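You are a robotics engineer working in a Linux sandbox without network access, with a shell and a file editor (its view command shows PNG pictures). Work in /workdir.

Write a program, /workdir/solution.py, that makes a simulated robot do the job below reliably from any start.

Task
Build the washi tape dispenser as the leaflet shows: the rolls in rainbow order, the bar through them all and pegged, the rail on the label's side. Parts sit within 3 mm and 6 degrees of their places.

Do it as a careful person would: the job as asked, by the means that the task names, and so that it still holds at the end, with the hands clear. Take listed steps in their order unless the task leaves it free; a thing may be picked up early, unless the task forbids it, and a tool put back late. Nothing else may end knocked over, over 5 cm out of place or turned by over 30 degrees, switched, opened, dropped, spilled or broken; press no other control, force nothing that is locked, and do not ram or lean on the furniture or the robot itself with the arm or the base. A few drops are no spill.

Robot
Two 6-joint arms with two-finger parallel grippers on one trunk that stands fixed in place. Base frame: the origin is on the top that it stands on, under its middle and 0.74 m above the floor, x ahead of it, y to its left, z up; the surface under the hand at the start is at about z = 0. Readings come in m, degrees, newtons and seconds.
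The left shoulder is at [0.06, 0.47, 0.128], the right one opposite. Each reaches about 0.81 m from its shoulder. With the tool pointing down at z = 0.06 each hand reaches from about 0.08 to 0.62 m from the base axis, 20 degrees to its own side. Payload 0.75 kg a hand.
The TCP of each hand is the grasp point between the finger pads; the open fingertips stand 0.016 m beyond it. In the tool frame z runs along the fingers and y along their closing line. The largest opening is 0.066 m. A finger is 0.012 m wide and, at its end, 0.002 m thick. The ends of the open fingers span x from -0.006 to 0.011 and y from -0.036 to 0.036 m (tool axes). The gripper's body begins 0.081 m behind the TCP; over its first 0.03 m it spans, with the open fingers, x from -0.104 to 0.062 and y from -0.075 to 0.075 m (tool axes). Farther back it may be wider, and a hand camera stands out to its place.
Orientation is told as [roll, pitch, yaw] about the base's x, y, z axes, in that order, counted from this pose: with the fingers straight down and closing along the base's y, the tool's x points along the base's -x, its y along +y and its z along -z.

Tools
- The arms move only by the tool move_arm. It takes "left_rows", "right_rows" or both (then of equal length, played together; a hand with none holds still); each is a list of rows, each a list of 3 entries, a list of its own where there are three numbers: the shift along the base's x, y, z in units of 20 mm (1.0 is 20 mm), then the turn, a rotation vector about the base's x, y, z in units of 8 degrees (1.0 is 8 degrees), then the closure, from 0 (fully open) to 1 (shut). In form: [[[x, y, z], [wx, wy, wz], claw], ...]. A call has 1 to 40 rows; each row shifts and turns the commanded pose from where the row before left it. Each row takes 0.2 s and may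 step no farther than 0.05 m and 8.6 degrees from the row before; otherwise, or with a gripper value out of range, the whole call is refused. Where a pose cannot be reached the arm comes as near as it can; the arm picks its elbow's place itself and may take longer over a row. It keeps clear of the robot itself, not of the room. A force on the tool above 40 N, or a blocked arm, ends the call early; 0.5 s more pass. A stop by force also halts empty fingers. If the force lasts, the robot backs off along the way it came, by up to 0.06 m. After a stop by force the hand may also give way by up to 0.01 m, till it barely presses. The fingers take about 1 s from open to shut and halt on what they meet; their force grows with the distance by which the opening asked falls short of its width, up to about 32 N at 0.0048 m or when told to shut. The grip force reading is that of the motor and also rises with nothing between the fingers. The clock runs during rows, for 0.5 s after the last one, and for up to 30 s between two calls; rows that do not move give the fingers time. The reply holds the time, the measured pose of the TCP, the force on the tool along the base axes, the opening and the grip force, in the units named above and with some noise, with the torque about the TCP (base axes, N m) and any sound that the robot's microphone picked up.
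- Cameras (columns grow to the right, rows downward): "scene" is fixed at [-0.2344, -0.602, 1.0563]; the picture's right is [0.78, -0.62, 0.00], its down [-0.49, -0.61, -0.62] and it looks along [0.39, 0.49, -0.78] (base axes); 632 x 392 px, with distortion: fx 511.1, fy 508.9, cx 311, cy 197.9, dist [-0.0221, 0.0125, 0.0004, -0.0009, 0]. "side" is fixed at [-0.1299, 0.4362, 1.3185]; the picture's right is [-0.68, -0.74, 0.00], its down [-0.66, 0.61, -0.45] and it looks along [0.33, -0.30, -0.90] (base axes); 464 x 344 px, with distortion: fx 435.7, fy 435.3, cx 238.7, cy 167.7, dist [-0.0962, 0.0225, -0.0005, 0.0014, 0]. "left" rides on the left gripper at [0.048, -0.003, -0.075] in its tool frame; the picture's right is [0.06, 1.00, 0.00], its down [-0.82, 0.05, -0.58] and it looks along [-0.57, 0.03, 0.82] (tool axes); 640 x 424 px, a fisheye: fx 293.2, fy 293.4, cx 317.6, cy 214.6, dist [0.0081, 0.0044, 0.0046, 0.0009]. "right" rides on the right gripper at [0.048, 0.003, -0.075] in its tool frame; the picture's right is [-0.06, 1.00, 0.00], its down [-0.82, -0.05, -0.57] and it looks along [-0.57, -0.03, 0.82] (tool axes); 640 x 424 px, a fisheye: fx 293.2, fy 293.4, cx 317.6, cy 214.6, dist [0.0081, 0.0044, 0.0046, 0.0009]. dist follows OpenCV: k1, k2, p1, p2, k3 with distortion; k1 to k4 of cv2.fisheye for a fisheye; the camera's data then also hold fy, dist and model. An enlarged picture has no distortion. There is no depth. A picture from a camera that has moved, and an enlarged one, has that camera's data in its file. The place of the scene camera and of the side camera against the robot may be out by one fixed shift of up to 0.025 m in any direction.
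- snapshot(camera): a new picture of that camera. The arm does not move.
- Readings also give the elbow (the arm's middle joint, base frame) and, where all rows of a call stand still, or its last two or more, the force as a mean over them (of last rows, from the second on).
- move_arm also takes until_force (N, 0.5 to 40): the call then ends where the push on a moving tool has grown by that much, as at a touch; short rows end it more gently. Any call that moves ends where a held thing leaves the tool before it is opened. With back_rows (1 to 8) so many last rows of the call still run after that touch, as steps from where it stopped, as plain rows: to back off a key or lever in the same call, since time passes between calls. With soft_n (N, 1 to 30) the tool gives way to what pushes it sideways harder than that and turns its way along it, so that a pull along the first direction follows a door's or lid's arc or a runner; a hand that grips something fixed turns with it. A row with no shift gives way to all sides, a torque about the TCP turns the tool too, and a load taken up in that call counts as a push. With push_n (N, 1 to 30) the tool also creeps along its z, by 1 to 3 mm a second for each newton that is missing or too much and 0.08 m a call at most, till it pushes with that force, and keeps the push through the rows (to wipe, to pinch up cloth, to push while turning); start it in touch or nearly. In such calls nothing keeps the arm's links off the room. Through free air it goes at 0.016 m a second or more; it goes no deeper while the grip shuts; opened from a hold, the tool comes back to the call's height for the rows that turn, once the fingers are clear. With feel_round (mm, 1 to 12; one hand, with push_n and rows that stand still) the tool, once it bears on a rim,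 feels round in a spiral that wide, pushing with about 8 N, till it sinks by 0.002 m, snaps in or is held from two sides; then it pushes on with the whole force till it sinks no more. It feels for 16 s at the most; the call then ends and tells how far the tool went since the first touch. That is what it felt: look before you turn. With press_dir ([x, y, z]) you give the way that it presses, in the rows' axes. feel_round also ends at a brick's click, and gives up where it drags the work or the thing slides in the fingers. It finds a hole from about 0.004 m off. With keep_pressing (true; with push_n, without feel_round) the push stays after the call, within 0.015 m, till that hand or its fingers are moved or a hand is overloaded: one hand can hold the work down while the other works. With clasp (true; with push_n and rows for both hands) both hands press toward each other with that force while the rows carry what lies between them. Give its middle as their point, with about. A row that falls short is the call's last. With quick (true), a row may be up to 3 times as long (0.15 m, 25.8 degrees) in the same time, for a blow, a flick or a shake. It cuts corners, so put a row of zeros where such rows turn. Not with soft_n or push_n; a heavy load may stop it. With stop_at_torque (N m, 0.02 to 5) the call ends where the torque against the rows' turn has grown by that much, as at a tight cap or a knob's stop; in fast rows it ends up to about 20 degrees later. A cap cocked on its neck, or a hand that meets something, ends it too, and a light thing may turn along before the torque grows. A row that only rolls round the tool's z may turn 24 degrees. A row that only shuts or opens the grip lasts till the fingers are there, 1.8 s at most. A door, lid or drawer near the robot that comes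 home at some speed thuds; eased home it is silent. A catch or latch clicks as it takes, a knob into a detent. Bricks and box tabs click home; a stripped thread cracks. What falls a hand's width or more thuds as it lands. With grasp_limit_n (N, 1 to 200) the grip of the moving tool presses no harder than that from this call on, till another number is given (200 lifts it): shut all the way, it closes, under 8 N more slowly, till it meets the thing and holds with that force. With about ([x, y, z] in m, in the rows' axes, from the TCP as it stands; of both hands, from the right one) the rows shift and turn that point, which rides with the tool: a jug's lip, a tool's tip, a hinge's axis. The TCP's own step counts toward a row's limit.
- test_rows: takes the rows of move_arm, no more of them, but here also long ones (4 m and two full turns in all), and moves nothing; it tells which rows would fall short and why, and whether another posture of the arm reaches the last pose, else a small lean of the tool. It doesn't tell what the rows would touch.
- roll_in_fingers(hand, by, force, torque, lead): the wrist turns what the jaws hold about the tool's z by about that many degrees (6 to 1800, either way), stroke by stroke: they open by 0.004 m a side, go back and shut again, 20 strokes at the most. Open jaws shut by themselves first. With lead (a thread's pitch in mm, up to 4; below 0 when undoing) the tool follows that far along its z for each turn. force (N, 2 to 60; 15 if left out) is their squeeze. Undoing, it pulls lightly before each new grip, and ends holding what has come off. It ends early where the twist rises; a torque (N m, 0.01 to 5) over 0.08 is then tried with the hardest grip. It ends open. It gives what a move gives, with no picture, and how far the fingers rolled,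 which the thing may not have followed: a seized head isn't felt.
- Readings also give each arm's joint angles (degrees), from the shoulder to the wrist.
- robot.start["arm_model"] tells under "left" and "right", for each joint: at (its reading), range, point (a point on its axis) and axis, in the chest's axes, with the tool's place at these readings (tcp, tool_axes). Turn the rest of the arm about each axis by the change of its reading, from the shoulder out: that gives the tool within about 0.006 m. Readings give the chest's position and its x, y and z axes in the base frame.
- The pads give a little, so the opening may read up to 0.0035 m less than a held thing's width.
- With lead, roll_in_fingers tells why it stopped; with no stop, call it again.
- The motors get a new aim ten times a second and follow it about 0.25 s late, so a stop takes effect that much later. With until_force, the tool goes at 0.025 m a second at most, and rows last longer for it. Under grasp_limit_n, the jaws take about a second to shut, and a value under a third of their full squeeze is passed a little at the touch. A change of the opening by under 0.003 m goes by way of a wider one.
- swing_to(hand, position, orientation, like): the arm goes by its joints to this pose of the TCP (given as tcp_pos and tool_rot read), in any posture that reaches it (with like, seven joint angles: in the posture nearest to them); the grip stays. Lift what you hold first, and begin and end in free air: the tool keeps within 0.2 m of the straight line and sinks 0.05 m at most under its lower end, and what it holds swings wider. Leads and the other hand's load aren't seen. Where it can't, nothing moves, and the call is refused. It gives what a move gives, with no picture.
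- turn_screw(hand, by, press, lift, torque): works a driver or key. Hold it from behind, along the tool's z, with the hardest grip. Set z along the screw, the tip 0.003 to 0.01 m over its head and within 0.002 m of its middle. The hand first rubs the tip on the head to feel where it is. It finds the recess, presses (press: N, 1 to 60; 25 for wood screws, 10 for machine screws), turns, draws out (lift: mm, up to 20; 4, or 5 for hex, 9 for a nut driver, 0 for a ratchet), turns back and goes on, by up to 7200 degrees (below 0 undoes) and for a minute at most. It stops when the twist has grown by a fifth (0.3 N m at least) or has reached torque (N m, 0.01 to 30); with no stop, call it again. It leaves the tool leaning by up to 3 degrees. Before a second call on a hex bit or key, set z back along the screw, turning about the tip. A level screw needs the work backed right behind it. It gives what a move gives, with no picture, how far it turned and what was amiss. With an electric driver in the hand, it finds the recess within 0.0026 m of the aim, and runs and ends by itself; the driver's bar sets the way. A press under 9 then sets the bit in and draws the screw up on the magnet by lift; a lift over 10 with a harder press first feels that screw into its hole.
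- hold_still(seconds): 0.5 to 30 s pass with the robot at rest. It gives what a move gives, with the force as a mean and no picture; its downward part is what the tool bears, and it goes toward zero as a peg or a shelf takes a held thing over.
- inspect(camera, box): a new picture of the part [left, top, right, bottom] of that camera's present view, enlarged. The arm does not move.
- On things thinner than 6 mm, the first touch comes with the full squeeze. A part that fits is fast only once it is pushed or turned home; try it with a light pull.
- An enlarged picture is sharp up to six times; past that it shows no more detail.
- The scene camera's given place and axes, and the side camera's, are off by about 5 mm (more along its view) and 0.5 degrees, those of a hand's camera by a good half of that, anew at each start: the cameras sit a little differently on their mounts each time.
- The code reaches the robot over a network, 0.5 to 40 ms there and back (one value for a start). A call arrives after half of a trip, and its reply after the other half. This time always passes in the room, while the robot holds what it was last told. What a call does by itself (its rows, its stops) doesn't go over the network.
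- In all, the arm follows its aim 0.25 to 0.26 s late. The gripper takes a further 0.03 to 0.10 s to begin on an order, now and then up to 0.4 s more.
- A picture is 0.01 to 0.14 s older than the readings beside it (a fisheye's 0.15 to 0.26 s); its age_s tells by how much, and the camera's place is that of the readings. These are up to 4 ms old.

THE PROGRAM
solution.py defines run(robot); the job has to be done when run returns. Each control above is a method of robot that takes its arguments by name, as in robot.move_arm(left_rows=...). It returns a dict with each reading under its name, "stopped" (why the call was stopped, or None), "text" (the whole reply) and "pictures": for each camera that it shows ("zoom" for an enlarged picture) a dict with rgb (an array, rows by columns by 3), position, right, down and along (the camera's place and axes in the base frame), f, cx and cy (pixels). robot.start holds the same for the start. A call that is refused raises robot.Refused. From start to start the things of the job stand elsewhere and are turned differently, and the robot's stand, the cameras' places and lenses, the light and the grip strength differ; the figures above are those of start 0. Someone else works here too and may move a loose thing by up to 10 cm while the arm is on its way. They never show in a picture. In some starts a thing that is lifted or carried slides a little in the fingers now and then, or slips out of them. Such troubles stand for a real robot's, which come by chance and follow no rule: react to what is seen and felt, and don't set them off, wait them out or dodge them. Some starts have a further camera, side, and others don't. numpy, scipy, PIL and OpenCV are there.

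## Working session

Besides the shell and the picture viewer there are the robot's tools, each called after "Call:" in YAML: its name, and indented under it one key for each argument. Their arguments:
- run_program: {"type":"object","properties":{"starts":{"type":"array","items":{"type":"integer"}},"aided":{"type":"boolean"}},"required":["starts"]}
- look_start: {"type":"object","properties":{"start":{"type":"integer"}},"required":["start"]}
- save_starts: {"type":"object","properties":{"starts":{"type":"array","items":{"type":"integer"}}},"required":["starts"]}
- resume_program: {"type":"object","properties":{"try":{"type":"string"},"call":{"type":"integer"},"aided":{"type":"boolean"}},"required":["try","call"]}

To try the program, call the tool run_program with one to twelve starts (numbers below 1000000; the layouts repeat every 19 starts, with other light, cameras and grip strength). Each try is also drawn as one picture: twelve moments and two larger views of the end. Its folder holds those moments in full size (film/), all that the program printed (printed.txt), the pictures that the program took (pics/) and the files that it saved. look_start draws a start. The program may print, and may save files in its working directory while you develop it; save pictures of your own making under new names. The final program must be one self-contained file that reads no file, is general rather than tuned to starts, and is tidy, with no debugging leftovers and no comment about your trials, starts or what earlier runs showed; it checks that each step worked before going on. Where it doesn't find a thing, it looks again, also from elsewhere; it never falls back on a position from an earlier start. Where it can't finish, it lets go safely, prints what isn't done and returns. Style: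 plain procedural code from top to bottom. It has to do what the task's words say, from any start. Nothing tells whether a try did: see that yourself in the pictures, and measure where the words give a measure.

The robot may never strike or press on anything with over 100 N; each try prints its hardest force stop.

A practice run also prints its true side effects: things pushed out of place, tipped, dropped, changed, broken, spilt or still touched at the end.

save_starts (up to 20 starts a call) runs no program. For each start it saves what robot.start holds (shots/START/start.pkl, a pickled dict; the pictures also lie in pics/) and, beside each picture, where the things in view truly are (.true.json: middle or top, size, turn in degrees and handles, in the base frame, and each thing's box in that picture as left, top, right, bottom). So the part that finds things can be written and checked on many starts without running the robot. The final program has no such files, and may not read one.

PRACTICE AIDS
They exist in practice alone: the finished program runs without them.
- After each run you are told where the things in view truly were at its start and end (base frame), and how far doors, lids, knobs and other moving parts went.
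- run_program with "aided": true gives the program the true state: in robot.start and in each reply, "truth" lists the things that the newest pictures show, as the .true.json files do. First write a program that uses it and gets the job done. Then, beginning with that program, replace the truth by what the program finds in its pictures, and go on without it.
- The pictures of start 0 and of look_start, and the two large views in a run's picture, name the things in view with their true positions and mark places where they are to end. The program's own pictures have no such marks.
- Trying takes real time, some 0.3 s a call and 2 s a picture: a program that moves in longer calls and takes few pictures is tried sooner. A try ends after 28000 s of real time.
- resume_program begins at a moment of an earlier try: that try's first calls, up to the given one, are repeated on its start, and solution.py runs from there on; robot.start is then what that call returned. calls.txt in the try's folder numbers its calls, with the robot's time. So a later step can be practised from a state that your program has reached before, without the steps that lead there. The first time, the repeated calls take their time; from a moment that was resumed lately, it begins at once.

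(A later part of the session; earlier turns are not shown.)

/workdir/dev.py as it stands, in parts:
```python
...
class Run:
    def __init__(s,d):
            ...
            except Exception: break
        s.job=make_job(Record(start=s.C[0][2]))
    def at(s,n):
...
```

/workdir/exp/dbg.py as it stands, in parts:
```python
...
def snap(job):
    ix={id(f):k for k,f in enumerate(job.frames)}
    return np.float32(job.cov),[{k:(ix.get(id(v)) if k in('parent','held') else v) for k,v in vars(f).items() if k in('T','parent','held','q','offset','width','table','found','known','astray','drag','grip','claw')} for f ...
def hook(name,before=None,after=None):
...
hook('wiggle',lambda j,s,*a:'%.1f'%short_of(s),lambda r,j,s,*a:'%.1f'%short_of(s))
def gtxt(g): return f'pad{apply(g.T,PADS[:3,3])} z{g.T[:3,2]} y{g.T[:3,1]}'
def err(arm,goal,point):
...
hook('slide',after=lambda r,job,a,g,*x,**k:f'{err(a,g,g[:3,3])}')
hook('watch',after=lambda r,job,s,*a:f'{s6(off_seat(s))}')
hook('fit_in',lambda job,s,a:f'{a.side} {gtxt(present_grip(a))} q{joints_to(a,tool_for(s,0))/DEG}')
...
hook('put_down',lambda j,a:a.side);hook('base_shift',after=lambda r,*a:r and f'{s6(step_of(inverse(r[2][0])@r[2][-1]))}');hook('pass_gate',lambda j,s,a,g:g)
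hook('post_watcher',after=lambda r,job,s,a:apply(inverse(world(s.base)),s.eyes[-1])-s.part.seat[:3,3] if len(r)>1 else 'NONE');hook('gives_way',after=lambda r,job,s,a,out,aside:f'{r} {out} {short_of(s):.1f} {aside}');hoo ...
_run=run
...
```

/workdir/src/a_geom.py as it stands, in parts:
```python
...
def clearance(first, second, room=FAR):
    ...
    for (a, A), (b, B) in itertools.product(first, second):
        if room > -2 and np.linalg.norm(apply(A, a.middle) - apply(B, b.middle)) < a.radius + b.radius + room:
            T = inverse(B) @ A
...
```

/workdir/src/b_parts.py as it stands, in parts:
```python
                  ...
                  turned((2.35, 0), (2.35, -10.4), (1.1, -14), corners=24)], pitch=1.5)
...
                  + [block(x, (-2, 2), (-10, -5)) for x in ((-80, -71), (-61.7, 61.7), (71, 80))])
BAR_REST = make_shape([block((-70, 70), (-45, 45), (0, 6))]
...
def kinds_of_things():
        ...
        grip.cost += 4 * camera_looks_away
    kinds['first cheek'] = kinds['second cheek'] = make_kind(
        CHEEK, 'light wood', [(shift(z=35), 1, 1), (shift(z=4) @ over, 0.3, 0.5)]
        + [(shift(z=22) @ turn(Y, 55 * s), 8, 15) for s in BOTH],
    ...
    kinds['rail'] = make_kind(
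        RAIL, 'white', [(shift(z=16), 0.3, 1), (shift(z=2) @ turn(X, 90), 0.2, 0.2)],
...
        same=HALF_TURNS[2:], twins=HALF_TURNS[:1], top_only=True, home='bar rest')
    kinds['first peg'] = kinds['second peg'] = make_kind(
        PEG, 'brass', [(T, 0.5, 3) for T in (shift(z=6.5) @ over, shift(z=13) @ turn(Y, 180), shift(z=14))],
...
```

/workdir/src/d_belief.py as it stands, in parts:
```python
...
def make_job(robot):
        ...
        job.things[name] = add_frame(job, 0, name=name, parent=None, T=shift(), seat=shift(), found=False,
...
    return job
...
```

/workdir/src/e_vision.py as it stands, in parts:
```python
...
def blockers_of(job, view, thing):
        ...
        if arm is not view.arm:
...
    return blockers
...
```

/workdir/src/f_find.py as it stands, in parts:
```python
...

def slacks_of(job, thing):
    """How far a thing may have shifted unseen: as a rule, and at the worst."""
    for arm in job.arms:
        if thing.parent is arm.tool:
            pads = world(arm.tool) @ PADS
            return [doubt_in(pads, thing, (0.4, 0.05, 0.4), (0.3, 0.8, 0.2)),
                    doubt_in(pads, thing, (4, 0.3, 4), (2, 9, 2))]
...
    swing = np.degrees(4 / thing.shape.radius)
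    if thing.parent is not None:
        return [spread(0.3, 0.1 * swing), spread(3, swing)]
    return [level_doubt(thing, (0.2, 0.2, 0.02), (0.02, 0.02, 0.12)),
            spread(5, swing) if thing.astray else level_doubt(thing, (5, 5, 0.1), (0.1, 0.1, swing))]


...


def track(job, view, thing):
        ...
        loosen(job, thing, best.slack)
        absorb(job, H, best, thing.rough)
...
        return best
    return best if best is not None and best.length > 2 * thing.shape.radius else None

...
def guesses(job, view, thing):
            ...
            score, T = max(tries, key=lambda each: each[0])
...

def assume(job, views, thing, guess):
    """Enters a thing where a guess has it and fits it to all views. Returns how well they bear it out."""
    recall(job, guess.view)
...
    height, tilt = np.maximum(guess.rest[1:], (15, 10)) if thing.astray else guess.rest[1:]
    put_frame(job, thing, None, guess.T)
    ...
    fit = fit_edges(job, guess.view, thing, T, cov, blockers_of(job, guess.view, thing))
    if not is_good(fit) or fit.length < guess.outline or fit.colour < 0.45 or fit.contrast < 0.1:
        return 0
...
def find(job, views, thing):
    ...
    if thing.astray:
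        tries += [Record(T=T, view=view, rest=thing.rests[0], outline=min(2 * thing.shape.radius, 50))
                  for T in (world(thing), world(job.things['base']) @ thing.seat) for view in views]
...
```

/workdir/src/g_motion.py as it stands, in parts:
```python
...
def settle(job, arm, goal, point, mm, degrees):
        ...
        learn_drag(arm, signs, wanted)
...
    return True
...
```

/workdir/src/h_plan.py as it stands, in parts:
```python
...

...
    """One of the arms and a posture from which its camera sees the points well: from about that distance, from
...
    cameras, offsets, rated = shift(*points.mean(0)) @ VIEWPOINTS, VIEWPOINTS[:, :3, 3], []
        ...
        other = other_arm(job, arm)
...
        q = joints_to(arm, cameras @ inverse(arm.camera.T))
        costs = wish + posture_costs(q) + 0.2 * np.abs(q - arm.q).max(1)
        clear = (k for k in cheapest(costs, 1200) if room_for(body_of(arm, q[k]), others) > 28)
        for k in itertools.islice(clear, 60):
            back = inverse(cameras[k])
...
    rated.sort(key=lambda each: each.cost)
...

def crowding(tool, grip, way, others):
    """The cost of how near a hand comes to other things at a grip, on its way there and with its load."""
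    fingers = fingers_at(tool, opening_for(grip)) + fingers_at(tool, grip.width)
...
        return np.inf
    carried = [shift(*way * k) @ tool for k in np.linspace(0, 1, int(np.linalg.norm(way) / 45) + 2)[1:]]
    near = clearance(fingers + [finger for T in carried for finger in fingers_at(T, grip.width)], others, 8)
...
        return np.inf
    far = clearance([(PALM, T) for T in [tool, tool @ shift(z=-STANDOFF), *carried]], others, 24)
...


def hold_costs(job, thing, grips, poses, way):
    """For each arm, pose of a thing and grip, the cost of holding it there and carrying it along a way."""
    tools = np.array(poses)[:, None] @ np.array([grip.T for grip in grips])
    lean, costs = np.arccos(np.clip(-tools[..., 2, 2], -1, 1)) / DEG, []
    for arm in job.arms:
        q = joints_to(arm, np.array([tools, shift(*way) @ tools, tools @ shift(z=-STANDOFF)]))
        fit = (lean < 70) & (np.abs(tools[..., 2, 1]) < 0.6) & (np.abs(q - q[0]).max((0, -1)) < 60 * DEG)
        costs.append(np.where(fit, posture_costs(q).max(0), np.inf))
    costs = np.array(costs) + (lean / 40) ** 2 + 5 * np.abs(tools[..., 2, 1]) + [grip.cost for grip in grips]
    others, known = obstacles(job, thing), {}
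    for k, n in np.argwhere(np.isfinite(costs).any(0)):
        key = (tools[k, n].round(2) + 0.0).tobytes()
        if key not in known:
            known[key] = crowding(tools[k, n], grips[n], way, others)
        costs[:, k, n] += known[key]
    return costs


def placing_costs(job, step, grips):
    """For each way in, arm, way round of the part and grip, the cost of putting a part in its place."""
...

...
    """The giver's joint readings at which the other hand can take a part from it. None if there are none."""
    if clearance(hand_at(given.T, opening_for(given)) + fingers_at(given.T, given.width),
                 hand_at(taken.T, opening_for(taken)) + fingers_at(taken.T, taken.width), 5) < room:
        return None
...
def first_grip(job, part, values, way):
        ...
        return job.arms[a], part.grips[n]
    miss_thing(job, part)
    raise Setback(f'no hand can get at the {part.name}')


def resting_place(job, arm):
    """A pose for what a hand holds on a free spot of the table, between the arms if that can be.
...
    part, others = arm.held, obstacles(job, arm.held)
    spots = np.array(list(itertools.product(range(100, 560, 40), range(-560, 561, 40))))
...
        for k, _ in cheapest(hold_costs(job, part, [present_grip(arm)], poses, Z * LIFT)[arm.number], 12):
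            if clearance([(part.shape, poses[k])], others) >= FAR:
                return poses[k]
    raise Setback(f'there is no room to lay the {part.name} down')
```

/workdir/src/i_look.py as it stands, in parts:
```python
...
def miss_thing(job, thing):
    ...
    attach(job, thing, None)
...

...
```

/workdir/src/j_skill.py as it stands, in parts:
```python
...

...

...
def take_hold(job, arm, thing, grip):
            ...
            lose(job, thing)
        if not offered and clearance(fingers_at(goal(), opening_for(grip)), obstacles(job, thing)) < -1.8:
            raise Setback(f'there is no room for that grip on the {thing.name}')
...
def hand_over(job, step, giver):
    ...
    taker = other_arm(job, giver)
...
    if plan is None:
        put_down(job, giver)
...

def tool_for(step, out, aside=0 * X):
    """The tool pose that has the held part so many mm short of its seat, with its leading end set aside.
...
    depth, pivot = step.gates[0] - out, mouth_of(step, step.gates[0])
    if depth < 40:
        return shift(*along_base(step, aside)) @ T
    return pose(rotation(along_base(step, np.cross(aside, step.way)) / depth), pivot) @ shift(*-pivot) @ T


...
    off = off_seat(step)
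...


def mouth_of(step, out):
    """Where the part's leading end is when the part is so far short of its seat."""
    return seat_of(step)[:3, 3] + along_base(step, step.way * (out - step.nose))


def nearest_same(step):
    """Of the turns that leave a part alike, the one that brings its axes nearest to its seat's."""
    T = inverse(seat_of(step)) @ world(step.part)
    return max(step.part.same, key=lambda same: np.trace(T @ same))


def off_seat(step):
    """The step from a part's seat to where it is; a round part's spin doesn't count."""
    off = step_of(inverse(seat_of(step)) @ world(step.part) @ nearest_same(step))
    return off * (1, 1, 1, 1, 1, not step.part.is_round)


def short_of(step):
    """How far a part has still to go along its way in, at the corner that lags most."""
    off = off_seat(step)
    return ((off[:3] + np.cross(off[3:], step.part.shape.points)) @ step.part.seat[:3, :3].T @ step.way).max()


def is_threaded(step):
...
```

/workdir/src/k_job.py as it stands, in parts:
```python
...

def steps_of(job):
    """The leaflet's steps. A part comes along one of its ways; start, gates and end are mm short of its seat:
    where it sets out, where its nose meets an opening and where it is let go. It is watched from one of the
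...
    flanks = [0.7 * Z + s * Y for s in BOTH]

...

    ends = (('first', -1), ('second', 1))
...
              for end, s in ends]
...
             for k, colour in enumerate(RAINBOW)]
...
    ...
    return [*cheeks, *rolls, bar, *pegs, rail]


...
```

```bash
cd /workdir && diff -rq src src_017; cat > e3.py <<'EOF'
from ed import *
# ---- shapes and kinds
sub('b','''RAIL = make_shape([block((-80, 80), (-2, 2), (-6, 10))]
                  + [block(x, (-2, 2), (-10, -6)) for x''','''RAIL = make_shape([block((-80, 80), (-2, 2), (-5, 10))]
                  + [block(x, (-2, 2), (-10, -5)) for x''')
sub('b','''(shift(z=2) @ turn(X, 90), 1, 1)],
        [grip for x in (-25, 25) for grip in grips_round(Y, (x, 0, 0), 4, 1) + grips_round(Z, (x, 0, 0), 20, 4.5, 3)],''',
'''(shift(z=2) @ turn(X, 90), 0.2, 0.2)],
        [grip for x in (-27, 0, 27)
         for grip in grips_round(Y, (x, 0, 0), 4, 1, abs(x) / 15) + grips_round(Z, (x, 0, 0), 20, 4.7, 3)],''')
sub('b','(shift(z=4) @ over, 1, 1)]','(shift(z=4) @ over, 0.3, 0.5)]')
sub('d','known=False, astray=False, **vars(kind))','known=False, astray=False, seated=False, **vars(kind))')
sub('a','''        if room > 0 and np.linalg.norm''','''        if room > -2 and np.linalg.norm''')
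# ---- tracking
sub('e','blockers.append((PALM, tool, 8))','blockers.append((PALM, tool, 4))')
put('''
def slacks_of(job, thing):
    """How far a thing may have shifted unseen: as a rule, and at the worst."""
    for arm in job.arms:
        if thing.parent is arm.tool:
            pads = world(arm.tool) @ PADS
            return [doubt_in(pads, thing, (0.4, 0.05, 0.4), (0.3, 0.8, 0.2)),
                    doubt_in(pads, thing, (4, 0.3, 4), (2, 9, 2))]
    if thing.seated:
        return [0.1 * thing.play, thing.play]
    swing = np.degrees(4 / thing.shape.radius)
    if thing.parent is not None:
        return [spread(0.3, 0.1 * swing), spread(3, swing)]
    return [level_doubt(thing, (0.2, 0.2, 0.02), (0.02, 0.02, 0.12)),
            spread(5, swing) if thing.astray else level_doubt(thing, (5, 5, 0.1), (0.1, 0.1, swing))]


def draw_to_seat(job, thing):
    """Keeps the belief in a seated part within the play of its seat."""
    information = 0.1 * np.linalg.inv(thing.play)
    absorb(job, relative(job, thing, thing.parent)[1],
           Record(information=information, pull=information @ step_of(inverse(thing.T) @ thing.seat)))
''')
sub('f','''        absorb(job, H, best, thing.rough)
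        return best
''','''        absorb(job, H, best, thing.rough)
        if thing.seated:
            draw_to_seat(job, thing)
        return best
''')
sub('f','yield Record(score=score, T=T, view=view, rest=rest)','yield Record(score=score, T=T, view=view, rest=rest, outline=2 * thing.shape.radius)')
sub('f','''    recall(job, guess.view)
    height, tilt''','''    recall(job, guess.view)
    thing.astray = thing.astray and clearance([(thing.shape, guess.T)], obstacles(job, thing)) < 25
    height, tilt''')
sub('f','fit.length < 2 * thing.shape.radius or fit.colour < 0.45','fit.length < guess.outline or fit.colour < 0.45')
sub('f','Record(T=T, view=view, rest=thing.rests[0])','Record(T=T, view=view, rest=thing.rests[0], outline=min(2 * thing.shape.radius, 50))')
sub('i','thing.found, thing.astray = False, thing.is_part','thing.found, thing.seated, thing.astray = False, False, thing.is_part')
# ---- motion and planning
sub('g','extra += 0.45 * ways * (wanted - arm.q)','extra = np.clip(extra + 0.45 * ways * (wanted - arm.q), -0.5 * DEG, 0.5 * DEG)')
sub('h','''            seen = unblocked(apply(back, points), [(shape, back @ T, -0.5) for shape, T in [*others, *busy]])
            rated.append(Record(cost=costs[k] - 5 * seen.mean(), arm=arm, q=q[k]))''','''            screens = [(shape, back @ T, margin) for bodies, margin in ((others, -0.5), (busy, 2)) for shape, T in bodies]
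            seen = unblocked(apply(back, points), screens) & (apply(back, points) @ (0, 1, 0.85) > 0)
            rated.append(Record(cost=costs[k] - 8 * seen.mean(), arm=arm, q=q[k]))''')
sub('h','cheapest(costs, 500)','cheapest(costs, 1200)')
put('''
def crowding(tool, grip, way, others):
    """The cost of how near a hand comes to other things at a grip, on its way there and with its load."""
    fingers = fingers_at(tool, opening_for(grip)) + fingers_at(tool, grip.width)
    if lowest(fingers) < -0.5 or lowest([(PALM, tool)]) < 10:
        return np.inf
    carried = [shift(*way * k) @ tool for k in np.linspace(0, 1, int(np.linalg.norm(way) / 45) + 2)[1:]]
    near = clearance(fingers + [finger for T in carried for finger in fingers_at(T, grip.width)], others, 8)
    if near < -0.7:
        return np.inf
    far = clearance([(PALM, T) for T in [tool, tool @ shift(z=-STANDOFF), *carried]], others, 24)
    grazing = max(1.2 - near, 0.7 - lowest(fingers), 0)
    return (8 - near) ** 2 / 16 + (24 - far) ** 2 / 60 + 6 * grazing if far > 7 else np.inf


def placing_costs(job, step, grips):
    """For each way in, arm, way round of the part and grip, the cost of putting a part in its place."""
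    part, costs = step.part, []
    for way in step.ways:
        start, end = (shift(*along_base(step, way * out)) @ seat_of(step) for out in (step.start, max(step.end, 0)))
        blocked = np.inf if clearance([(part.shape, start)], obstacles(job, part)) < 2 else 0
        costs.append(hold_costs(job, part, grips, end @ np.array(part.same), (start - end)[:3, 3]) + blocked)
    return np.array(costs)


def next_handover(job, part, giver, given, values, room=2.5):
    """The best grip for the other hand, given the values still open, and the giver's posture for it, or None."""
    taker = other_arm(job, giver)
    for left, n in cheapest(handover_costs([given], part.grips) + values[:, taker.number], 40):
        q = meeting(job, part, giver, given, part.grips[n], room)
        if q is not None and (left == 0 or next_handover(job, part, taker, part.grips[n], values[:left])):
            return part.grips[n], q
    return None
''')
sub('h','def meeting(job, part, giver, given, taken):','def meeting(job, part, giver, given, taken, room):')
sub('h','fingers_at(taken.T, taken.width), 5) < 2.5:','fingers_at(taken.T, taken.width), 5) < room:')
sub('h','''    raise Setback(f'no hand can get at the {part.name}')''','''    miss_thing(job, part)
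    raise Setback(f'no hand can get at the {part.name}')''')
put('''
def resting_place(job, arm):
    """A pose for what a hand holds on a free spot of the table, between the arms if that can be.
    If the grip allows none in which it lies firm, one in which it just touches will do."""
    part, others = arm.held, obstacles(job, arm.held)
    spots = np.array(list(itertools.product(range(100, 560, 40), range(-560, 561, 40))))
    spots = [spot for spot in spots[np.argsort(np.linalg.norm(spots - (260, 0), axis=1))]
             if clearance([(PEG, shift(*spot))], others) >= FAR]
    firm = [rest @ same for rest, _, _ in part.rests[:2] for same in part.same + part.twins]
    for attitudes, spot in itertools.product((firm, [turn(Y, 180) @ pose(part.T[:3, :3])]), spots[:60]):
        poses = np.array([shift(*spot, 1.5 - lowest([(part.shape, T)])) @ turn(Z, yaw) @ T
                          for T in attitudes for yaw in range(0, 360, 30)])
        for k, _ in cheapest(hold_costs(job, part, [present_grip(arm)], poses, Z * LIFT)[arm.number], 12):
            if clearance([(part.shape, poses[k])], others) >= FAR:
                return poses[k]
    raise Setback(f'there is no room to lay the {part.name} down')
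''')
# ---- skills
sub('j','GROPES = [(0, 0)] * 3 + [(0, 1), (0, -1), (0, 0), (1, 0), (-1, 0), (0, 0)]','GROPES = [(0, 0), (0, 0), (0, -1), (0, 1), (1, 0), (-1, 0), (0, -2), (0, 0)]')
sub('j','obstacles(job, thing)) < -0.5:','obstacles(job, thing)) < -1.8:')
sub('j','''    plan = next_handover(job, step.part, giver, present_grip(giver), grip_values(job, step)[:2])
''','''    offer = (job, step.part, giver, present_grip(giver), grip_values(job, step)[:2])
    plan = next_handover(*offer) or next_handover(*offer, room=1)
''')
put('''
def tool_for(step, out, aside=0 * X):
    """The tool pose that has the held part so many mm short of its seat, with its leading end set aside.
    A part that goes in level is carried a little high; far through its first opening, it is swung about that."""
    place = step.way * out + 1.3 * Z * (1 - step.way[2])
    T = shift(*along_base(step, place)) @ seat_of(step) @ inverse(step.part.T)
    depth, pivot = step.gates[0] - out, mouth_of(step, step.gates[0])
    if depth < 40:
        return shift(*along_base(step, aside)) @ T
    return pose(rotation(along_base(step, np.cross(aside, step.way)) / depth), pivot) @ shift(*-pivot) @ T


def is_in_place(step, leeway=2.6):
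    off = off_seat(step)
    along = abs(step.part.seat[:3, :3] @ off[:3] @ step.way)
    return along < leeway and np.linalg.norm(off[:3]) < 2.8 and np.linalg.norm(off[3:]) < 5.5 * DEG and short_of(step) < 3.2


def watch(job, step, arms):
    """Corrects the poses of a part and of what it goes into by new views.
    For each arm, says whether it saw the part as believed: True, False, or None if it can't tell."""
    views = views_of(job, arms, mouth_of(step, step.gates[0] + 12), 80 + 15 * len(step.marks[1:]))
    follow_base(job, views, step.base)
    if arms[0].held:
        loosen(job, step.part, doubt_in(world(arms[0].tool) @ PADS, step.part, 0, (0, 2, 0)))
    return [next((bool(is_good(fit)) for fit in tracks(job, [view], step.part)), None) for view in views]


def post_watcher(job, step, arms):
    """Brings the idle hand to a new place from which its camera sees the part go in, and adds it to the arms."""
    tools = [tool_for(step, out) for out in np.linspace(0, step.start, 5)] + [tool_for(step, 0) @ shift(z=-STANDOFF)]
    points = apply(tool_for(step, step.gates[0] + 5) @ step.part.T, step.part.shape.points)
    points = points[np.linalg.norm(points - mouth_of(step, step.gates[0]), axis=1) < 45]
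    points = [points[::len(points) // 24 + 1], *(apply(world(thing), at) + circle(5, 4, 12) for thing, at in step.marks)]
    busy = [body for T in tools for body in body_of(arms[0], joints_to(arms[0], T))[:4]]
    screens = [body for out in (step.gates[-1] + 5, step.gates[-1] - 9) for body in hand_at(tool_for(step, out), arms[0].width)]
    point = viewpoint(job, free_arms(job), np.vstack(points), [along_base(step, side) for side in step.sides], 150,
                      step.eyes[-2:], busy, screens)
    if point is not None:
        travel(job, point.arm, point.q)
        step.eyes.append(world(point.arm.camera)[:3, 3])
        arms[1:] = [point.arm]


def line_up(job, step, arms, out, aside):
    """Holds the part still and in line, so far short of its seat. If it doesn't show, looks from elsewhere."""
    for first in (True, False):
        seen = watch(job, step, arms)
        if not any(seen) or first and not seen[-1]:
            post_watcher(job, step, arms)
            check_hold(job, arms[0])
            if not any(watch(job, step, arms)):
                step.part.known = False
                raise Setback(f'the {step.part.name} does not show in the hand')
        mouth = mouth_of(step, max(out, step.gates[0]))
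        if not settle(job, arms[0], tool_for(step, out, aside), mouth, step.mm, step.degrees):
            break


def wiggle(job, step, arm, out, aside):
    """Keeps pushing and circles about the line, so that a part that hangs on a rim slips in.
    The circles are set against the way in which the push has bent the arm aside."""
    part, tools = step.part, []
    bent = (world(part) - tool_for(step, out, aside) @ part.T)[:3, 3] @ world(step.base)[:3, :3]
    aside = aside - np.clip(0.8 * bent, -3, 3) * across(step, 1, 1)
    for t in np.linspace(0, np.pi, 37):
        a, b, twist = np.sin(t) * np.multiply(step.sway, (np.cos(12 * t), np.sin(12 * t), np.sin(7 * t)))
        tools.append(tool_for(step, out, aside + across(step, a, b)) @ part.T @ turn(Z, twist) @ inverse(part.T))
    follow(job, (arm, [joints_to(arm, T) for T in tools]), free=False)


def gives_way(job, step, arms, out, aside):
    """Pushes the part on, to so far short of its seat; says whether it went along."""
    slide(job, arms[0], tool_for(step, out, aside), 4, free=False)
    for again in (False, True):
        if again or short_of(step) > out + 5:
            wiggle(job, step, arms[0], out, aside)
        seen = watch(job, step, arms)
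        if (any(seen) or False not in seen) and short_of(step) < out + 5.3:
            return True
    return False


def pass_gate(job, step, arms, gate):
    """Guides the part's leading end through an opening, and home after the last one. Where it meets the rim,
    tries again, a little aside and watched from elsewhere."""
    pushes = [out for out in [gate - 9] if out > step.end + 4] + [step.end] * (gate == step.gates[-1])
    for attempt, grope in enumerate(GROPES):
        aside = step.grope * across(step, *grope)
        slide(job, arms[0], tool_for(step, gate + 5, aside), 6, free=not attempt)
        if attempt in (1, 7) and not is_threaded(step):
            post_watcher(job, step, arms)
        line_up(job, step, arms, gate + 5, aside)
        if all(gives_way(job, step, arms, out, aside) for out in pushes) or is_threaded(step) and short_of(step) < gate - 12:
            return
    raise Setback(f'the {step.part.name} does not go in')


def set_out(job, step, arms):
    """Carries a part to where its way in begins."""
    arm = arms[0]
    above = joints_to(arm, np.array([shift(z=z) @ tool_for(step, step.start) for z in (25, 12, 0)]))
    travel(job, arm, above[np.argmin(np.minimum(posture_costs(above) + (0, 5, 10), (99, 98, 97)))])
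    post_watcher(job, step, arms)
    watch(job, step, arms)
    slide(job, arm, tool_for(step, step.start))
    arm.way_out = tool_for(step, step.start)
    settle(job, arm, arm.way_out, mouth_of(step, step.start), step.mm + 1, step.degrees + 1)


def fit_in(job, step, arm):
    """Carries a part to its place, guides it in and lets go. A threaded part is never drawn back."""
    arms = [arm]
    go_home(job, other_arm(job, arm))
    try:
        (post_watcher if is_threaded(step) else set_out)(job, step, arms)
        for gate in step.gates:
            if short_of(step) > gate - 6:
                pass_gate(job, step, arms, gate)
        if is_threaded(step):
            settle(job, arm, tool_for(step, 0), world(arm.tool)[:3, 3], (0.7, 0.7, 2), 2)
    except Setback:
        if is_threaded(step):
            step.part.known = True
            leave(job, step, arm, world(step.part))
        raise
    step.part.known = False
    leave(job, step, arm, shift(*along_base(step, step.way * short_of(step) * is_threaded(step))) @ seat_of(step))
    step.part.known = any(watch(job, step, arms)) and (is_in_place(step) or is_threaded(step))


def mount(job, step):
    """Does one step of the leaflet, from whatever state its part is in."""
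    part = step.part
    for attempt in range(0 if part.seated else 8):
        get_to_know(job, step.base)
        if len(free_arms(job)) == 2:
            get_to_know(job, part)
            turn_over(job, part, nearest_same(step))
            if is_in_place(step, 2.6 if step.way[2] else 1.1 + 0.25 * attempt):
                put_frame(job, part, step.base, seat_of(step))
                loosen(job, part, part.play)
                part.seated = True
                break
            pick_up(job, step)
        carry_on(job, step, next(arm for arm in job.arms if arm.held))
    if not part.seated:
        raise Setback(f'no hand gets the {part.name} in')
''')
drop('is_seated')
sub('h','def viewpoint(job, arms, points, sides, distance, tried=(), busy=()):','def viewpoint(job, arms, points, sides, distance, tried=(), busy=(), screens=()):')
sub('h','''    one of the wished sides but none that an eye has tried, and clear of the busy bodies. None if there is none."""''',
'''    one of the wished sides but none that an eye has tried, clear of the busy bodies and past the screens,
    which stand for the other hand where it is going to be. None if there is none."""''')
sub('h','''        others = obstacles(job, other.held) + body_of(other, other.q)
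        q = joints_to(arm, cameras''','''        others = obstacles(job, other.held) + body_of(other, other.q) + [*busy]
        hiding = obstacles(job, other.held) + (screens or body_of(other, other.q))
        q = joints_to(arm, cameras''')
sub('h','room_for(body_of(arm, q[k]), [*others, *busy]) > 28','room_for(body_of(arm, q[k]), others) > 28')
sub('h','''            screens = [(shape, back @ T, margin) for bodies, margin in ((others, -0.5), (busy, 2)) for shape, T in bodies]
            seen = unblocked(apply(back, points), screens) & (apply(back, points) @ (0, 1, 0.85) > 0)
''','''            seen = unblocked(apply(back, points), [(shape, back @ T, 4 if shape is PALM else -0.5) for shape, T in hiding])
            seen &= apply(back, points) @ (0, 1, 0.85) > 0
''')
put('''
def steps_of(job):
    """The leaflet's steps. A part comes along one of its ways; start, gates and end are mm short of its seat:
    where it sets out, where its nose meets an opening and where it is let go. It is watched from one of the
    sides and lined up within mm and degrees. It feels for an opening by grope mm aside and by circles of sway
    (mm, mm, degrees). In its seat it has play (mm and degrees, about its own axes)."""
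    flanks = [0.7 * Z + s * Y for s in BOTH]

    def step(name, seat, play, mm, degrees, ways=(Z,), marks=(), sides=flanks, **fields):
        job.things[name].seat, job.things[name].play = seat, spread(*map(np.array, play))
        return Record(part=job.things[name], base=job.things['base'], mm=np.array(mm), degrees=np.array(degrees),
                      ways=ways, way=ways[0], marks=[(job.things[thing], point) for thing, point in marks],
                      sides=sides, eyes=[], **fields)

    ends = (('first', -1), ('second', 1))
    cheeks = [step(end + ' cheek', shift(CHEEK_X * s, 0, 36.6), ((0.7, 0.5, 0.25), (0.5, 1.2, 0.6)),
                   (0.35, 0.35, 2), (1.5, 1.5, 0.7), nose=29, start=45, gates=[15], end=-3, grope=0.6, sway=(3, 3, 1.2))
              for end, s in ends]
    rolls = [step(colour + ' roll', shift(POCKET_PITCH * (k - 2.5), 0, 33) @ turn(Y, 90), ((0.35, 1.3, 0.6), 1.5),
                  (0.5, 0.5, 3), 1.2, nose=21, start=60, gates=[17], end=0, grope=0.8, sway=(3, 2, 0))
             for k, colour in enumerate(RAINBOW)]
    bar = step('bar', shift(z=37), ((1.5, 0.6, 0.3), (0.7, 0.2, 0.4)),
               0.6, 0.45, nose=91, start=180, gates=[161, 100, 29], end=0, grope=2.5, sway=(3, 3, 0),
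               ways=(X, -X), sides=[0.2 * Z + s * Y for s in BOTH])
    pegs = [step(end + ' peg', shift(HOLE_X * s, 0, 40.9), ((1.5, 0.8, 0.4), 1.5),
                 (0.5, 0.5, 2), 3, nose=14, start=45, gates=[14], end=3.5, grope=1.2, sway=(3, 3, 0),
                 marks=[('bar', (HOLE_X * s, 0, 3.9))], sides=[*flanks, 0.7 * Z + s * X]) for end, s in ends]
    rail = step('rail', shift(0, -22.6, 62.7), ((0.8, 0.6, 0.3), (2, 0.2, 0.4)),
                (0.4, 0.4, 1.5), (1, 1, 0.3), nose=10, start=35, gates=[11], end=-3, grope=0.6, sway=(5.5, 2, 1.5),
                marks=[(end + ' cheek', (0, -22.6, 26.1)) for end, _ in ends], sides=[1.5 * Z + s * X for s in BOTH])
    return [*cheeks, *rolls, bar, *pegs, rail]


def look_over(job, steps):
    """Sees from both sides whether the parts of these steps are still in their seats."""
    base, views = job.things['base'], []
    get_to_know(job, base)
    for s in BOTH:
        points = apply(world(base), block((-85, 0, 85), (-25, 0, 25), [75]))
        views += go_and_see(job, points, [Z + 0.7 * s * world(base)[:3, 1]], 200, 120, views)
    follow_base(job, views, base)
    for step in steps:
        fits = tracks(job, views, step.part)
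        if fits and not any(map(is_good, fits)):
            step.part.seated = step.part.known = False
''')
sub('k','if not is_seated(step)]','if not step.part.seated]')
EOF
python3 e3.py && grep -n is_seated src/*.py exp/dbg.py; ./build.sh && ./py lint.py | head
```

```text
unused {'FINGERTIP', 'run', 'wrap'} long 
```

```bash
cd /workdir && python3 - <<'EOF'
s=open('exp/dbg.py').read()
s=s.replace("if len(r)>1 else 'NONE')","if len(a)>1 else 'NONE')").replace("{s.part.known} {s6","{s.part.seated} {s6").replace("'known','astray','drag'","'known','astray','seated','drag'")
s=s.replace("hook('watch',after=lambda r,job,s,*a:f'{s6(off_seat(s))}')","hook('watch',after=lambda r,job,s,*a:f'{s6(off_seat(s))}'+('' if all(r) else f' {r}'))")
open('exp/dbg.py','w').write(s)
s=open('dev.py').read()
s=s.replace("s.job=make_job(Record(start=s.C[0][2]))","s.job=make_job(Record(start=s.C[0][2]));s.steps=steps_of(s.job)")
open('dev.py','w').write(s)
EOF
cat t_plan.py; cat > t1.py <<'EOF'
from dev import *
def gtxt(g): return f'pad{apply(g.T,PADS[:3,3])} z{g.T[:3,2]} y{g.T[:3,1]}'
for run,n,name in (('017_start36',736,'rail'),('017_start19',671,'second peg'),('017_start22',507,'first peg'),('017_start26',801,'first peg'),('017_start19',574,'first peg'),('017_start29',713,'first peg'),('017_start29',909,'rail'),('017_start26',88,'second cheek')):
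    R=Run(run);job,v=R.at(n);step=next(s for s in R.steps if s.part.name==name);t=time.time()
    V=grip_values(job,step);print(run,name,world(step.part)[:3,3],world(step.part)[:3,2],V.min(2).ravel(),'%.1f'%(time.time()-t))
    level_spin(job,step.part)
    try:
        a,g=first_grip(job,step.part,V,Z*LIFT);k=[x is g for x in step.part.grips].index(True);print('  ',a.side,gtxt(g),V[:,a.number,k])
        p=next_handover(job,step.part,a,g,V[:2]);print('  ',p and gtxt(p[0]),'%.1f'%(time.time()-t))
    except Setback as e: print(e)
R=Run('017_start26');job,v=R.at(845);t=time.time();print(resting_place(job,job.arms[0]),time.time()-t)
R=Run('017_start35');job,v=R.at(779);t=time.time()
travel=lambda job,a,q:set_joints(job,a,q)
arms=[job.arms[1]];post_watcher(job,R.steps[-1],arms);print(len(arms),R.steps[-1].eyes and apply(inverse(seat_of(R.steps[-1])),R.steps[-1].eyes[-1]),time.time()-t)
EOF
./py t1.py
```

```text
from dev import *
def sur(n):
    import os
    d=f'runs/013_start{n}';job,V=survey_job(d)
    if os.path.exists(d+'/st.pkl'): unsnap(job,pickle.load(open(d+'/st.pkl','rb')))
    else:
        for v in V[16:20:2]: take_reading(job,v.reading);seat_camera(job,v)
        S=V[:16];find_leaflet(job,S);review(job,S);find_leaflet(job,S)
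        b=job.things['base'];T=world(b)
        if abs(wrap(np.arctan2(T[1,0],T[0,0])-truth_of(job.truth.values(),b)[0]['yaw']*DEG))>1: turn_over(job,b,turn(Z,180))
        pickle.dump(snap(job),open(d+'/st.pkl','wb'))
        for th in job.things.values():
            t,e=truth_of(job.truth.values(),th)
            if not th.found or t is None or np.abs(e).max()>15: print('  BAD',th.name,th.found,e)
        print('  leaflet',job.fixtures['leaflet'][1][:2,3],[t['centre'] for t in job.truth.values() if t['name']=='leaflet'])
    return job
if __name__=='__main__':
  for n in sys.argv[1:]:
    print(n);job=sur(n)
    t0=time.time();S=steps_of(job);b=job.things['base']
    if not suits(job,S,b.T):
        a,g,P=base_shift(job,S);print('  shift',a.side,s6(step_of(inverse(P[0])@P[-1])),round(time.time()-t0));b.T=P[-1]
    for st in S:
        t0=time.time();p=st.part;level_spin(job,p);v=grip_values(job,st);o=p.name.replace('first ','1').replace('second ','2')[:4]+':'
        try:
            a,g=first_grip(job,p,v,Z*LIFT)
            for k in range(3):
                o+=a.side[0].upper()+('%.0f'%(np.arccos(-(world(p)@g.T)[2,2])/DEG) if k==0 else '')
                c=placing_costs(job,st,[g])[:,a.number].min()
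                if np.isfinite(c): o+='(%.1f)'%c+'!'*bool(p.name=='bar' and g.cost>0);break
                g,q=next_handover(job,p,a,g,v[:2]);a=other_arm(job,a)
        except Setback as e: o+='NONE'+str(v.min(2)[0])
        print(o+'/%.0fs'%(time.time()-t0),end=' ');put_frame(job,p,job.things['base'],seat_of(st))
    print()
017_start36 rail [ 310.88 -108.75    0.7 ] [ 0.21 -0.98  0.02] [ 0.67  0.46  6.23  6.47 10.47 10.26] 0.3
no hand can get at the rail
017_start19 second peg [397.01 481.65   6.45] [-0.72 -0.7  -0.03] [ 7.03   inf   inf 13.1  18.11   inf] 0.3
   left pad[3.03 0.   8.25] z[-0.87  0.   -0.5 ] y[ 0. -1. -0.] [ 7.03   inf 18.18]
   pad[  0.17   0.62 -11.41] z[-0.07 -0.25  0.97] y[-0.97  0.26  0.  ] 0.7
017_start22 first peg [464.72 -26.34   6.44] [-0.87  0.49 -0.03] [ 5.26  9.93 16.01 11.26 16.25 21.06] 0.4
   left pad[3.03 0.   8.25] z[-0.87  0.   -0.5 ] y[ 0. -1. -0.] [ 6.1    inf 16.35]
   pad[  0.63   1.08 -11.17] z[-0.25 -0.43  0.87] y[-0.87  0.5   0.  ] 0.5
017_start26 first peg [173.77 223.53   6.35] [-0.9   0.44 -0.02] [ 5.57 11.82 17.87 11.65 16.66 22.93] 0.3
   left pad[3.03 0.   8.25] z[-0.87  0.   -0.5 ] y[ 0. -1. -0.] [ 5.57   inf 16.73]
   pad[  0.17  -0.62 -11.41] z[-0.07  0.25  0.97] y[0.97 0.26 0.  ] 0.6
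017_start19 first peg [609.74 289.43   6.4 ] [-0.84  0.54  0.02] [  inf  1.13  7.21   inf   inf 12.27] 0.4
   left pad[3.03 0.   8.25] z[-0.87  0.   -0.5 ] y[0. 1. 0.] [inf inf inf]
   None 0.4
017_start29 first peg [388.48 -52.1    6.38] [-0.61  0.79 -0.04] [  inf  2.84  8.85   inf   inf 13.86] 0.3
   right pad[3.38 0.   7.41] z[-0.97  0.   -0.26] y[ 0. -1. -0.] [  inf   inf 14.27]
   pad[  0.32   1.21 -11.17] z[-0.13 -0.48  0.87] y[-0.97  0.26  0.  ] 0.6
017_start29 rail [ 305.61 -309.04   15.93] [0. 0. 1.] [ 1.06  0.66  6.17  6.81 10.86 10.46] 0.3
   right pad[0. 0. 1.] z[ 0.  0. -1.] y[0. 1. 0.] [ 0.66   inf 10.46]
   pad[-27.97   0.    -0.26] z[0.97 0.   0.26] y[0. 1. 0.] 0.5
017_start26 second cheek [394.49 230.37  34.76] [-0.01 -0.03  1.  ] [ inf 0.02 4.02  inf  inf 8.02] 0.1
   left pad[ 0.  0. 18.] z[ 0. -0. -1.] y[-1. -0.  0.] [inf inf inf]
   None 0.3
[[  0.26  -0.97   0.   260.  ]
 [  0.97   0.26  -0.     0.  ]
 [ -0.     0.     1.    15.5 ]
 [  0.     0.     0.     1.  ]] 0.8928706645965576Traceback (most recent call last):
  File "/workdir/t1.py", line 14, in <module>
    arms=[job.arms[1]];post_watcher(job,R.steps[-1],arms);print(len(arms),R.steps[-1].eyes and apply(inverse(seat_of(R.steps[-1])),R.steps[-1].eyes[-1]),time.time()-t)
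                       ~~~~~~~~~~~~^^^^^^^^^^^^^^^^^^^^^^
  File "/workdir/src/j_skill.py", line 213, in post_watcher
    travel(job, point.arm, point.q)
    ~~~~~~^^^^^^^^^^^^^^^^^^^^^^^^^
  File "/workdir/src/h_plan.py", line 58, in travel
    follow(job, (arm, path))
    ~~~~~~^^^^^^^^^^^^^^^^^^
  File "/workdir/src/g_motion.py", line 65, in follow
    play(job, *((arm, own + own[-1:]) for (arm, _), own in zip(moves, aims)))
    ~~~~^^^^^^^^^^^^^^^^^^^^^^^^^^^^^^^^^^^^^^^^^^^^^^^^^^^^^^^^^^^^^^^^^^^^^
  File "/workdir/src/g_motion.py", line 37, in play
    take_reading(job, job.robot.move_arm(**{key: own[first:first + 40] for key, own in rows.items()}))
                      ^^^^^^^^^^^^^^^^^^
AttributeError: 'types.SimpleNamespace' object has no attribute 'move_arm'
```

```bash
cd /workdir && ./lg.sh 017_start36 718 737 'slide|settle' | head -20; cat > t1.py <<'EOF'
import dev
from dev import *
def gtxt(g): return f'pad{apply(g.T,PADS[:3,3])} z{g.T[:3,2]} y{g.T[:3,1]}'
R=Run('017_start36');ns=[n for n in sorted(R.S) if n>722];print(ns)
V=[R.at(n)[1] for n in ns];job,_=R.at(ns[1]);step=R.steps[-1];p=step.part
print(find(job,V[:2],p),p.astray,world(p)[:3,2:].T);print([round(f.support,2) for f in tracks(job,V[2:4],p)],world(p)[:3,2:].T)
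for v in V: recall(job,v);print([f and round(f.evidence) for f in rival_fits(job,v,p)])
take_reading(job,job.reading)
W=grip_values(job,step);a,g=first_grip(job,p,W,Z*LIFT);k=[x is g for x in p.grips].index(True);print('  ',a.side,gtxt(g),W[:,a.number,k])
h=next_handover(job,p,a,g,W[:2]);print(h and gtxt(h[0]))
R=Run('017_start35');job,v=R.at(779);t=time.time()
dev.travel=lambda job,a,q:set_joints(job,a,q)
arms=[job.arms[1]];post_watcher(job,R.steps[-1],arms);print(len(arms),R.steps[-1].eyes and apply(inverse(seat_of(R.steps[-1])),R.steps[-1].eyes[-1]),time.time()-t)
EOF
./py t1.py
```

```text
718 take_hold -> width 2.5 
721 see rail r721:s0.61 c0.40 L134 d2.3/5.9
721 check_hold -> w2.2 off[-0.2 0.8 -0.1 4.6 2.6 -3.] 
721 fit_in right pad[-25.2 -0.8 0.8] z[0. 0.1 -1.] y[0.1 1. 0.1] q[71.8 35.9 74.5 -4.2 77.7 -131.9]
722 SETBACK stopped in row 17 (right hand): the held thing left the tool
724 mount rail
724 search rail
730 see roll holder l727:- r730:-
730 see parts holder l727:s0.94 c0.91 L111 d3.0/0.4 r730:s0.92 c0.87 L234 d1.5/0.2
730 see base l727:s0.77 c0.60 L468 d1.0/0.2 r730:s0.81 c0.62 L493 d1.1/0.3
730 see bar rest l727:s0.86 c0.77 L593 d0.7/0.3 r730:s0.90 c0.72 L325 d1.0/0.3
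730 find -> rail [310.6 -108.6 1.5] z[0.2 -1. 0.] 
733 see rail r733:s0.90 c0.93 L311 d1.7/0.7
736 see rail r736:s0.90 c0.98 L346 d1.3/0.4
736 grip_values -> [0.6 0.3 4.3 4.6 8.6 8.3] 
736 SETBACK no hand can get at the rail
[727, 730, 733, 736]
True True [[   0.21   -0.98    0.02]
 [ 310.81 -108.22    1.4 ]]
[np.float64(0.94), np.float64(0.94)] [[   0.21   -0.98    0.03]
 [ 311.2  -108.28    1.22]]
[257, 223]
[322, 264]
[278, 227]
[325, 265]Traceback (most recent call last):
  File "/workdir/t1.py", line 9, in <module>
    W=grip_values(job,step);a,g=first_grip(job,p,W,Z*LIFT);k=[x is g for x in p.grips].index(True);print('  ',a.side,gtxt(g),W[:,a.number,k])
                                ~~~~~~~~~~^^^^^^^^^^^^^^^^
  File "/workdir/src/h_plan.py", line 210, in first_grip
    raise Setback(f'no hand can get at the {part.name}')
dev.Setback: no hand can get at the rail
```

```bash
cd /workdir && cat > t1.py <<'EOF'
import dev
from dev import *
def gtxt(g): return f'pad{apply(g.T,PADS[:3,3])} z{g.T[:3,2]} y{g.T[:3,1]}'
R=Run('017_start36');ns=[n for n in sorted(R.S) if n>722]
V=[R.at(n)[1] for n in ns];job,_=R.at(ns[1]);step=R.steps[-1];p=step.part
find(job,V[:2],p);tracks(job,V[2:4],p);take_reading(job,job.reading)
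print([(t.name,round(clearance([(RAIL,world(p))],[(t.shape,world(t))]))) for t in found_things(job) if t is not p and t.parent is None], lowest([(RAIL,world(p))]))
for g in p.grips:
    T=world(p)@g.T
    if T[2,2]<-0.9: print(gtxt(g),lowest(fingers_at(T,33)),crowding(T,g,Z*LIFT,obstacles(job,p)),[joint_room(joints_to(a,T)).round() for a in job.arms])
print(len(p.grips),sum(g.width==20 for g in p.grips))
for k,t in job.things.items():
    if k in('red roll','bar','first cheek','first peg','base'): print(k,{w:sum(g.width==w for g in t.grips) for w in {g.width for g in t.grips}})
EOF
./py t1.py; ./py vw.py 017_start36 733 736 721 c3 s440
```

```text
[('base', 5), ('roll holder', 30), ('parts holder', 30), ('bar rest', 30)] -1.4739887319274323
pad[-25.78   4.54   0.  ] z[-0.26 -0.97  0.  ] y[0. 0. 1.] -2.0770344022719875 inf [np.float64(-15.0), np.float64(21.0)]
pad[-25.78   4.54   0.  ] z[-0.26 -0.97  0.  ] y[-0.  0. -1.] -1.8739030033567552 inf [np.float64(-15.0), np.float64(35.0)]
pad[-27.    4.7   0. ] z[-0. -1.  0.] y[0. 0. 1.] -0.7713143421403323 inf [np.float64(-15.0), np.float64(30.0)]
pad[-27.    4.7   0. ] z[-0. -1.  0.] y[-0.  0. -1.] -0.7752810414585429 inf [np.float64(-15.0), np.float64(43.0)]
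pad[-28.22   4.54   0.  ] z[ 0.26 -0.97  0.  ] y[0. 0. 1.] -1.9146290461757847 inf [np.float64(-15.0), np.float64(33.0)]
pad[-28.22   4.54   0.  ] z[ 0.26 -0.97  0.  ] y[-0. -0. -1.] -2.1254235197241798 inf [np.float64(-15.0), np.float64(33.0)]
pad[1.22 4.54 0.  ] z[-0.26 -0.97  0.  ] y[0. 0. 1.] -1.9431583002823558 inf [np.float64(-15.0), np.float64(19.0)]
pad[1.22 4.54 0.  ] z[-0.26 -0.97  0.  ] y[-0.  0. -1.] -1.7400269013671235 inf [np.float64(-15.0), np.float64(32.0)]
pad[0.  4.7 0. ] z[-0. -1.  0.] y[0. 0. 1.] -0.6374382401507006 inf [np.float64(-15.0), np.float64(27.0)]
pad[0.  4.7 0. ] z[-0. -1.  0.] y[-0.  0. -1.] -0.6414049394689112 inf [np.float64(-15.0), np.float64(40.0)]
pad[-1.22  4.54  0.  ] z[ 0.26 -0.97  0.  ] y[0. 0. 1.] -1.780752944186153 inf [np.float64(-15.0), np.float64(34.0)]
pad[-1.22  4.54  0.  ] z[ 0.26 -0.97  0.  ] y[-0. -0. -1.] -1.991547417734548 inf [np.float64(-15.0), np.float64(34.0)]
pad[28.22  4.54  0.  ] z[-0.26 -0.97  0.  ] y[0. 0. 1.] -1.809282198292724 inf [np.float64(-15.0), np.float64(18.0)]
pad[28.22  4.54  0.  ] z[-0.26 -0.97  0.  ] y[-0.  0. -1.] -1.6061507993774917 inf [np.float64(-15.0), np.float64(28.0)]
pad[27.   4.7  0. ] z[-0. -1.  0.] y[0. 0. 1.] -0.5035621381610689 inf [np.float64(-15.0), np.float64(25.0)]
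pad[27.   4.7  0. ] z[-0. -1.  0.] y[-0.  0. -1.] -0.5075288374792812 inf [np.float64(-15.0), np.float64(36.0)]
pad[25.78  4.54  0.  ] z[ 0.26 -0.97  0.  ] y[0. 0. 1.] -1.6468768421965212 inf [np.float64(-15.0), np.float64(35.0)]
pad[25.78  4.54  0.  ] z[ 0.26 -0.97  0.  ] y[-0. -0. -1.] -1.8576713157449163 inf [np.float64(-15.0), np.float64(35.0)]
288 144
base {41.2: 16}
red roll {42: 1152, 15: 48}
bar {8: 48, 12: 240}
first cheek {8: 48, 58: 48, 60: 48}
first peg {5: 312, 27: 48, 13: 576}
```

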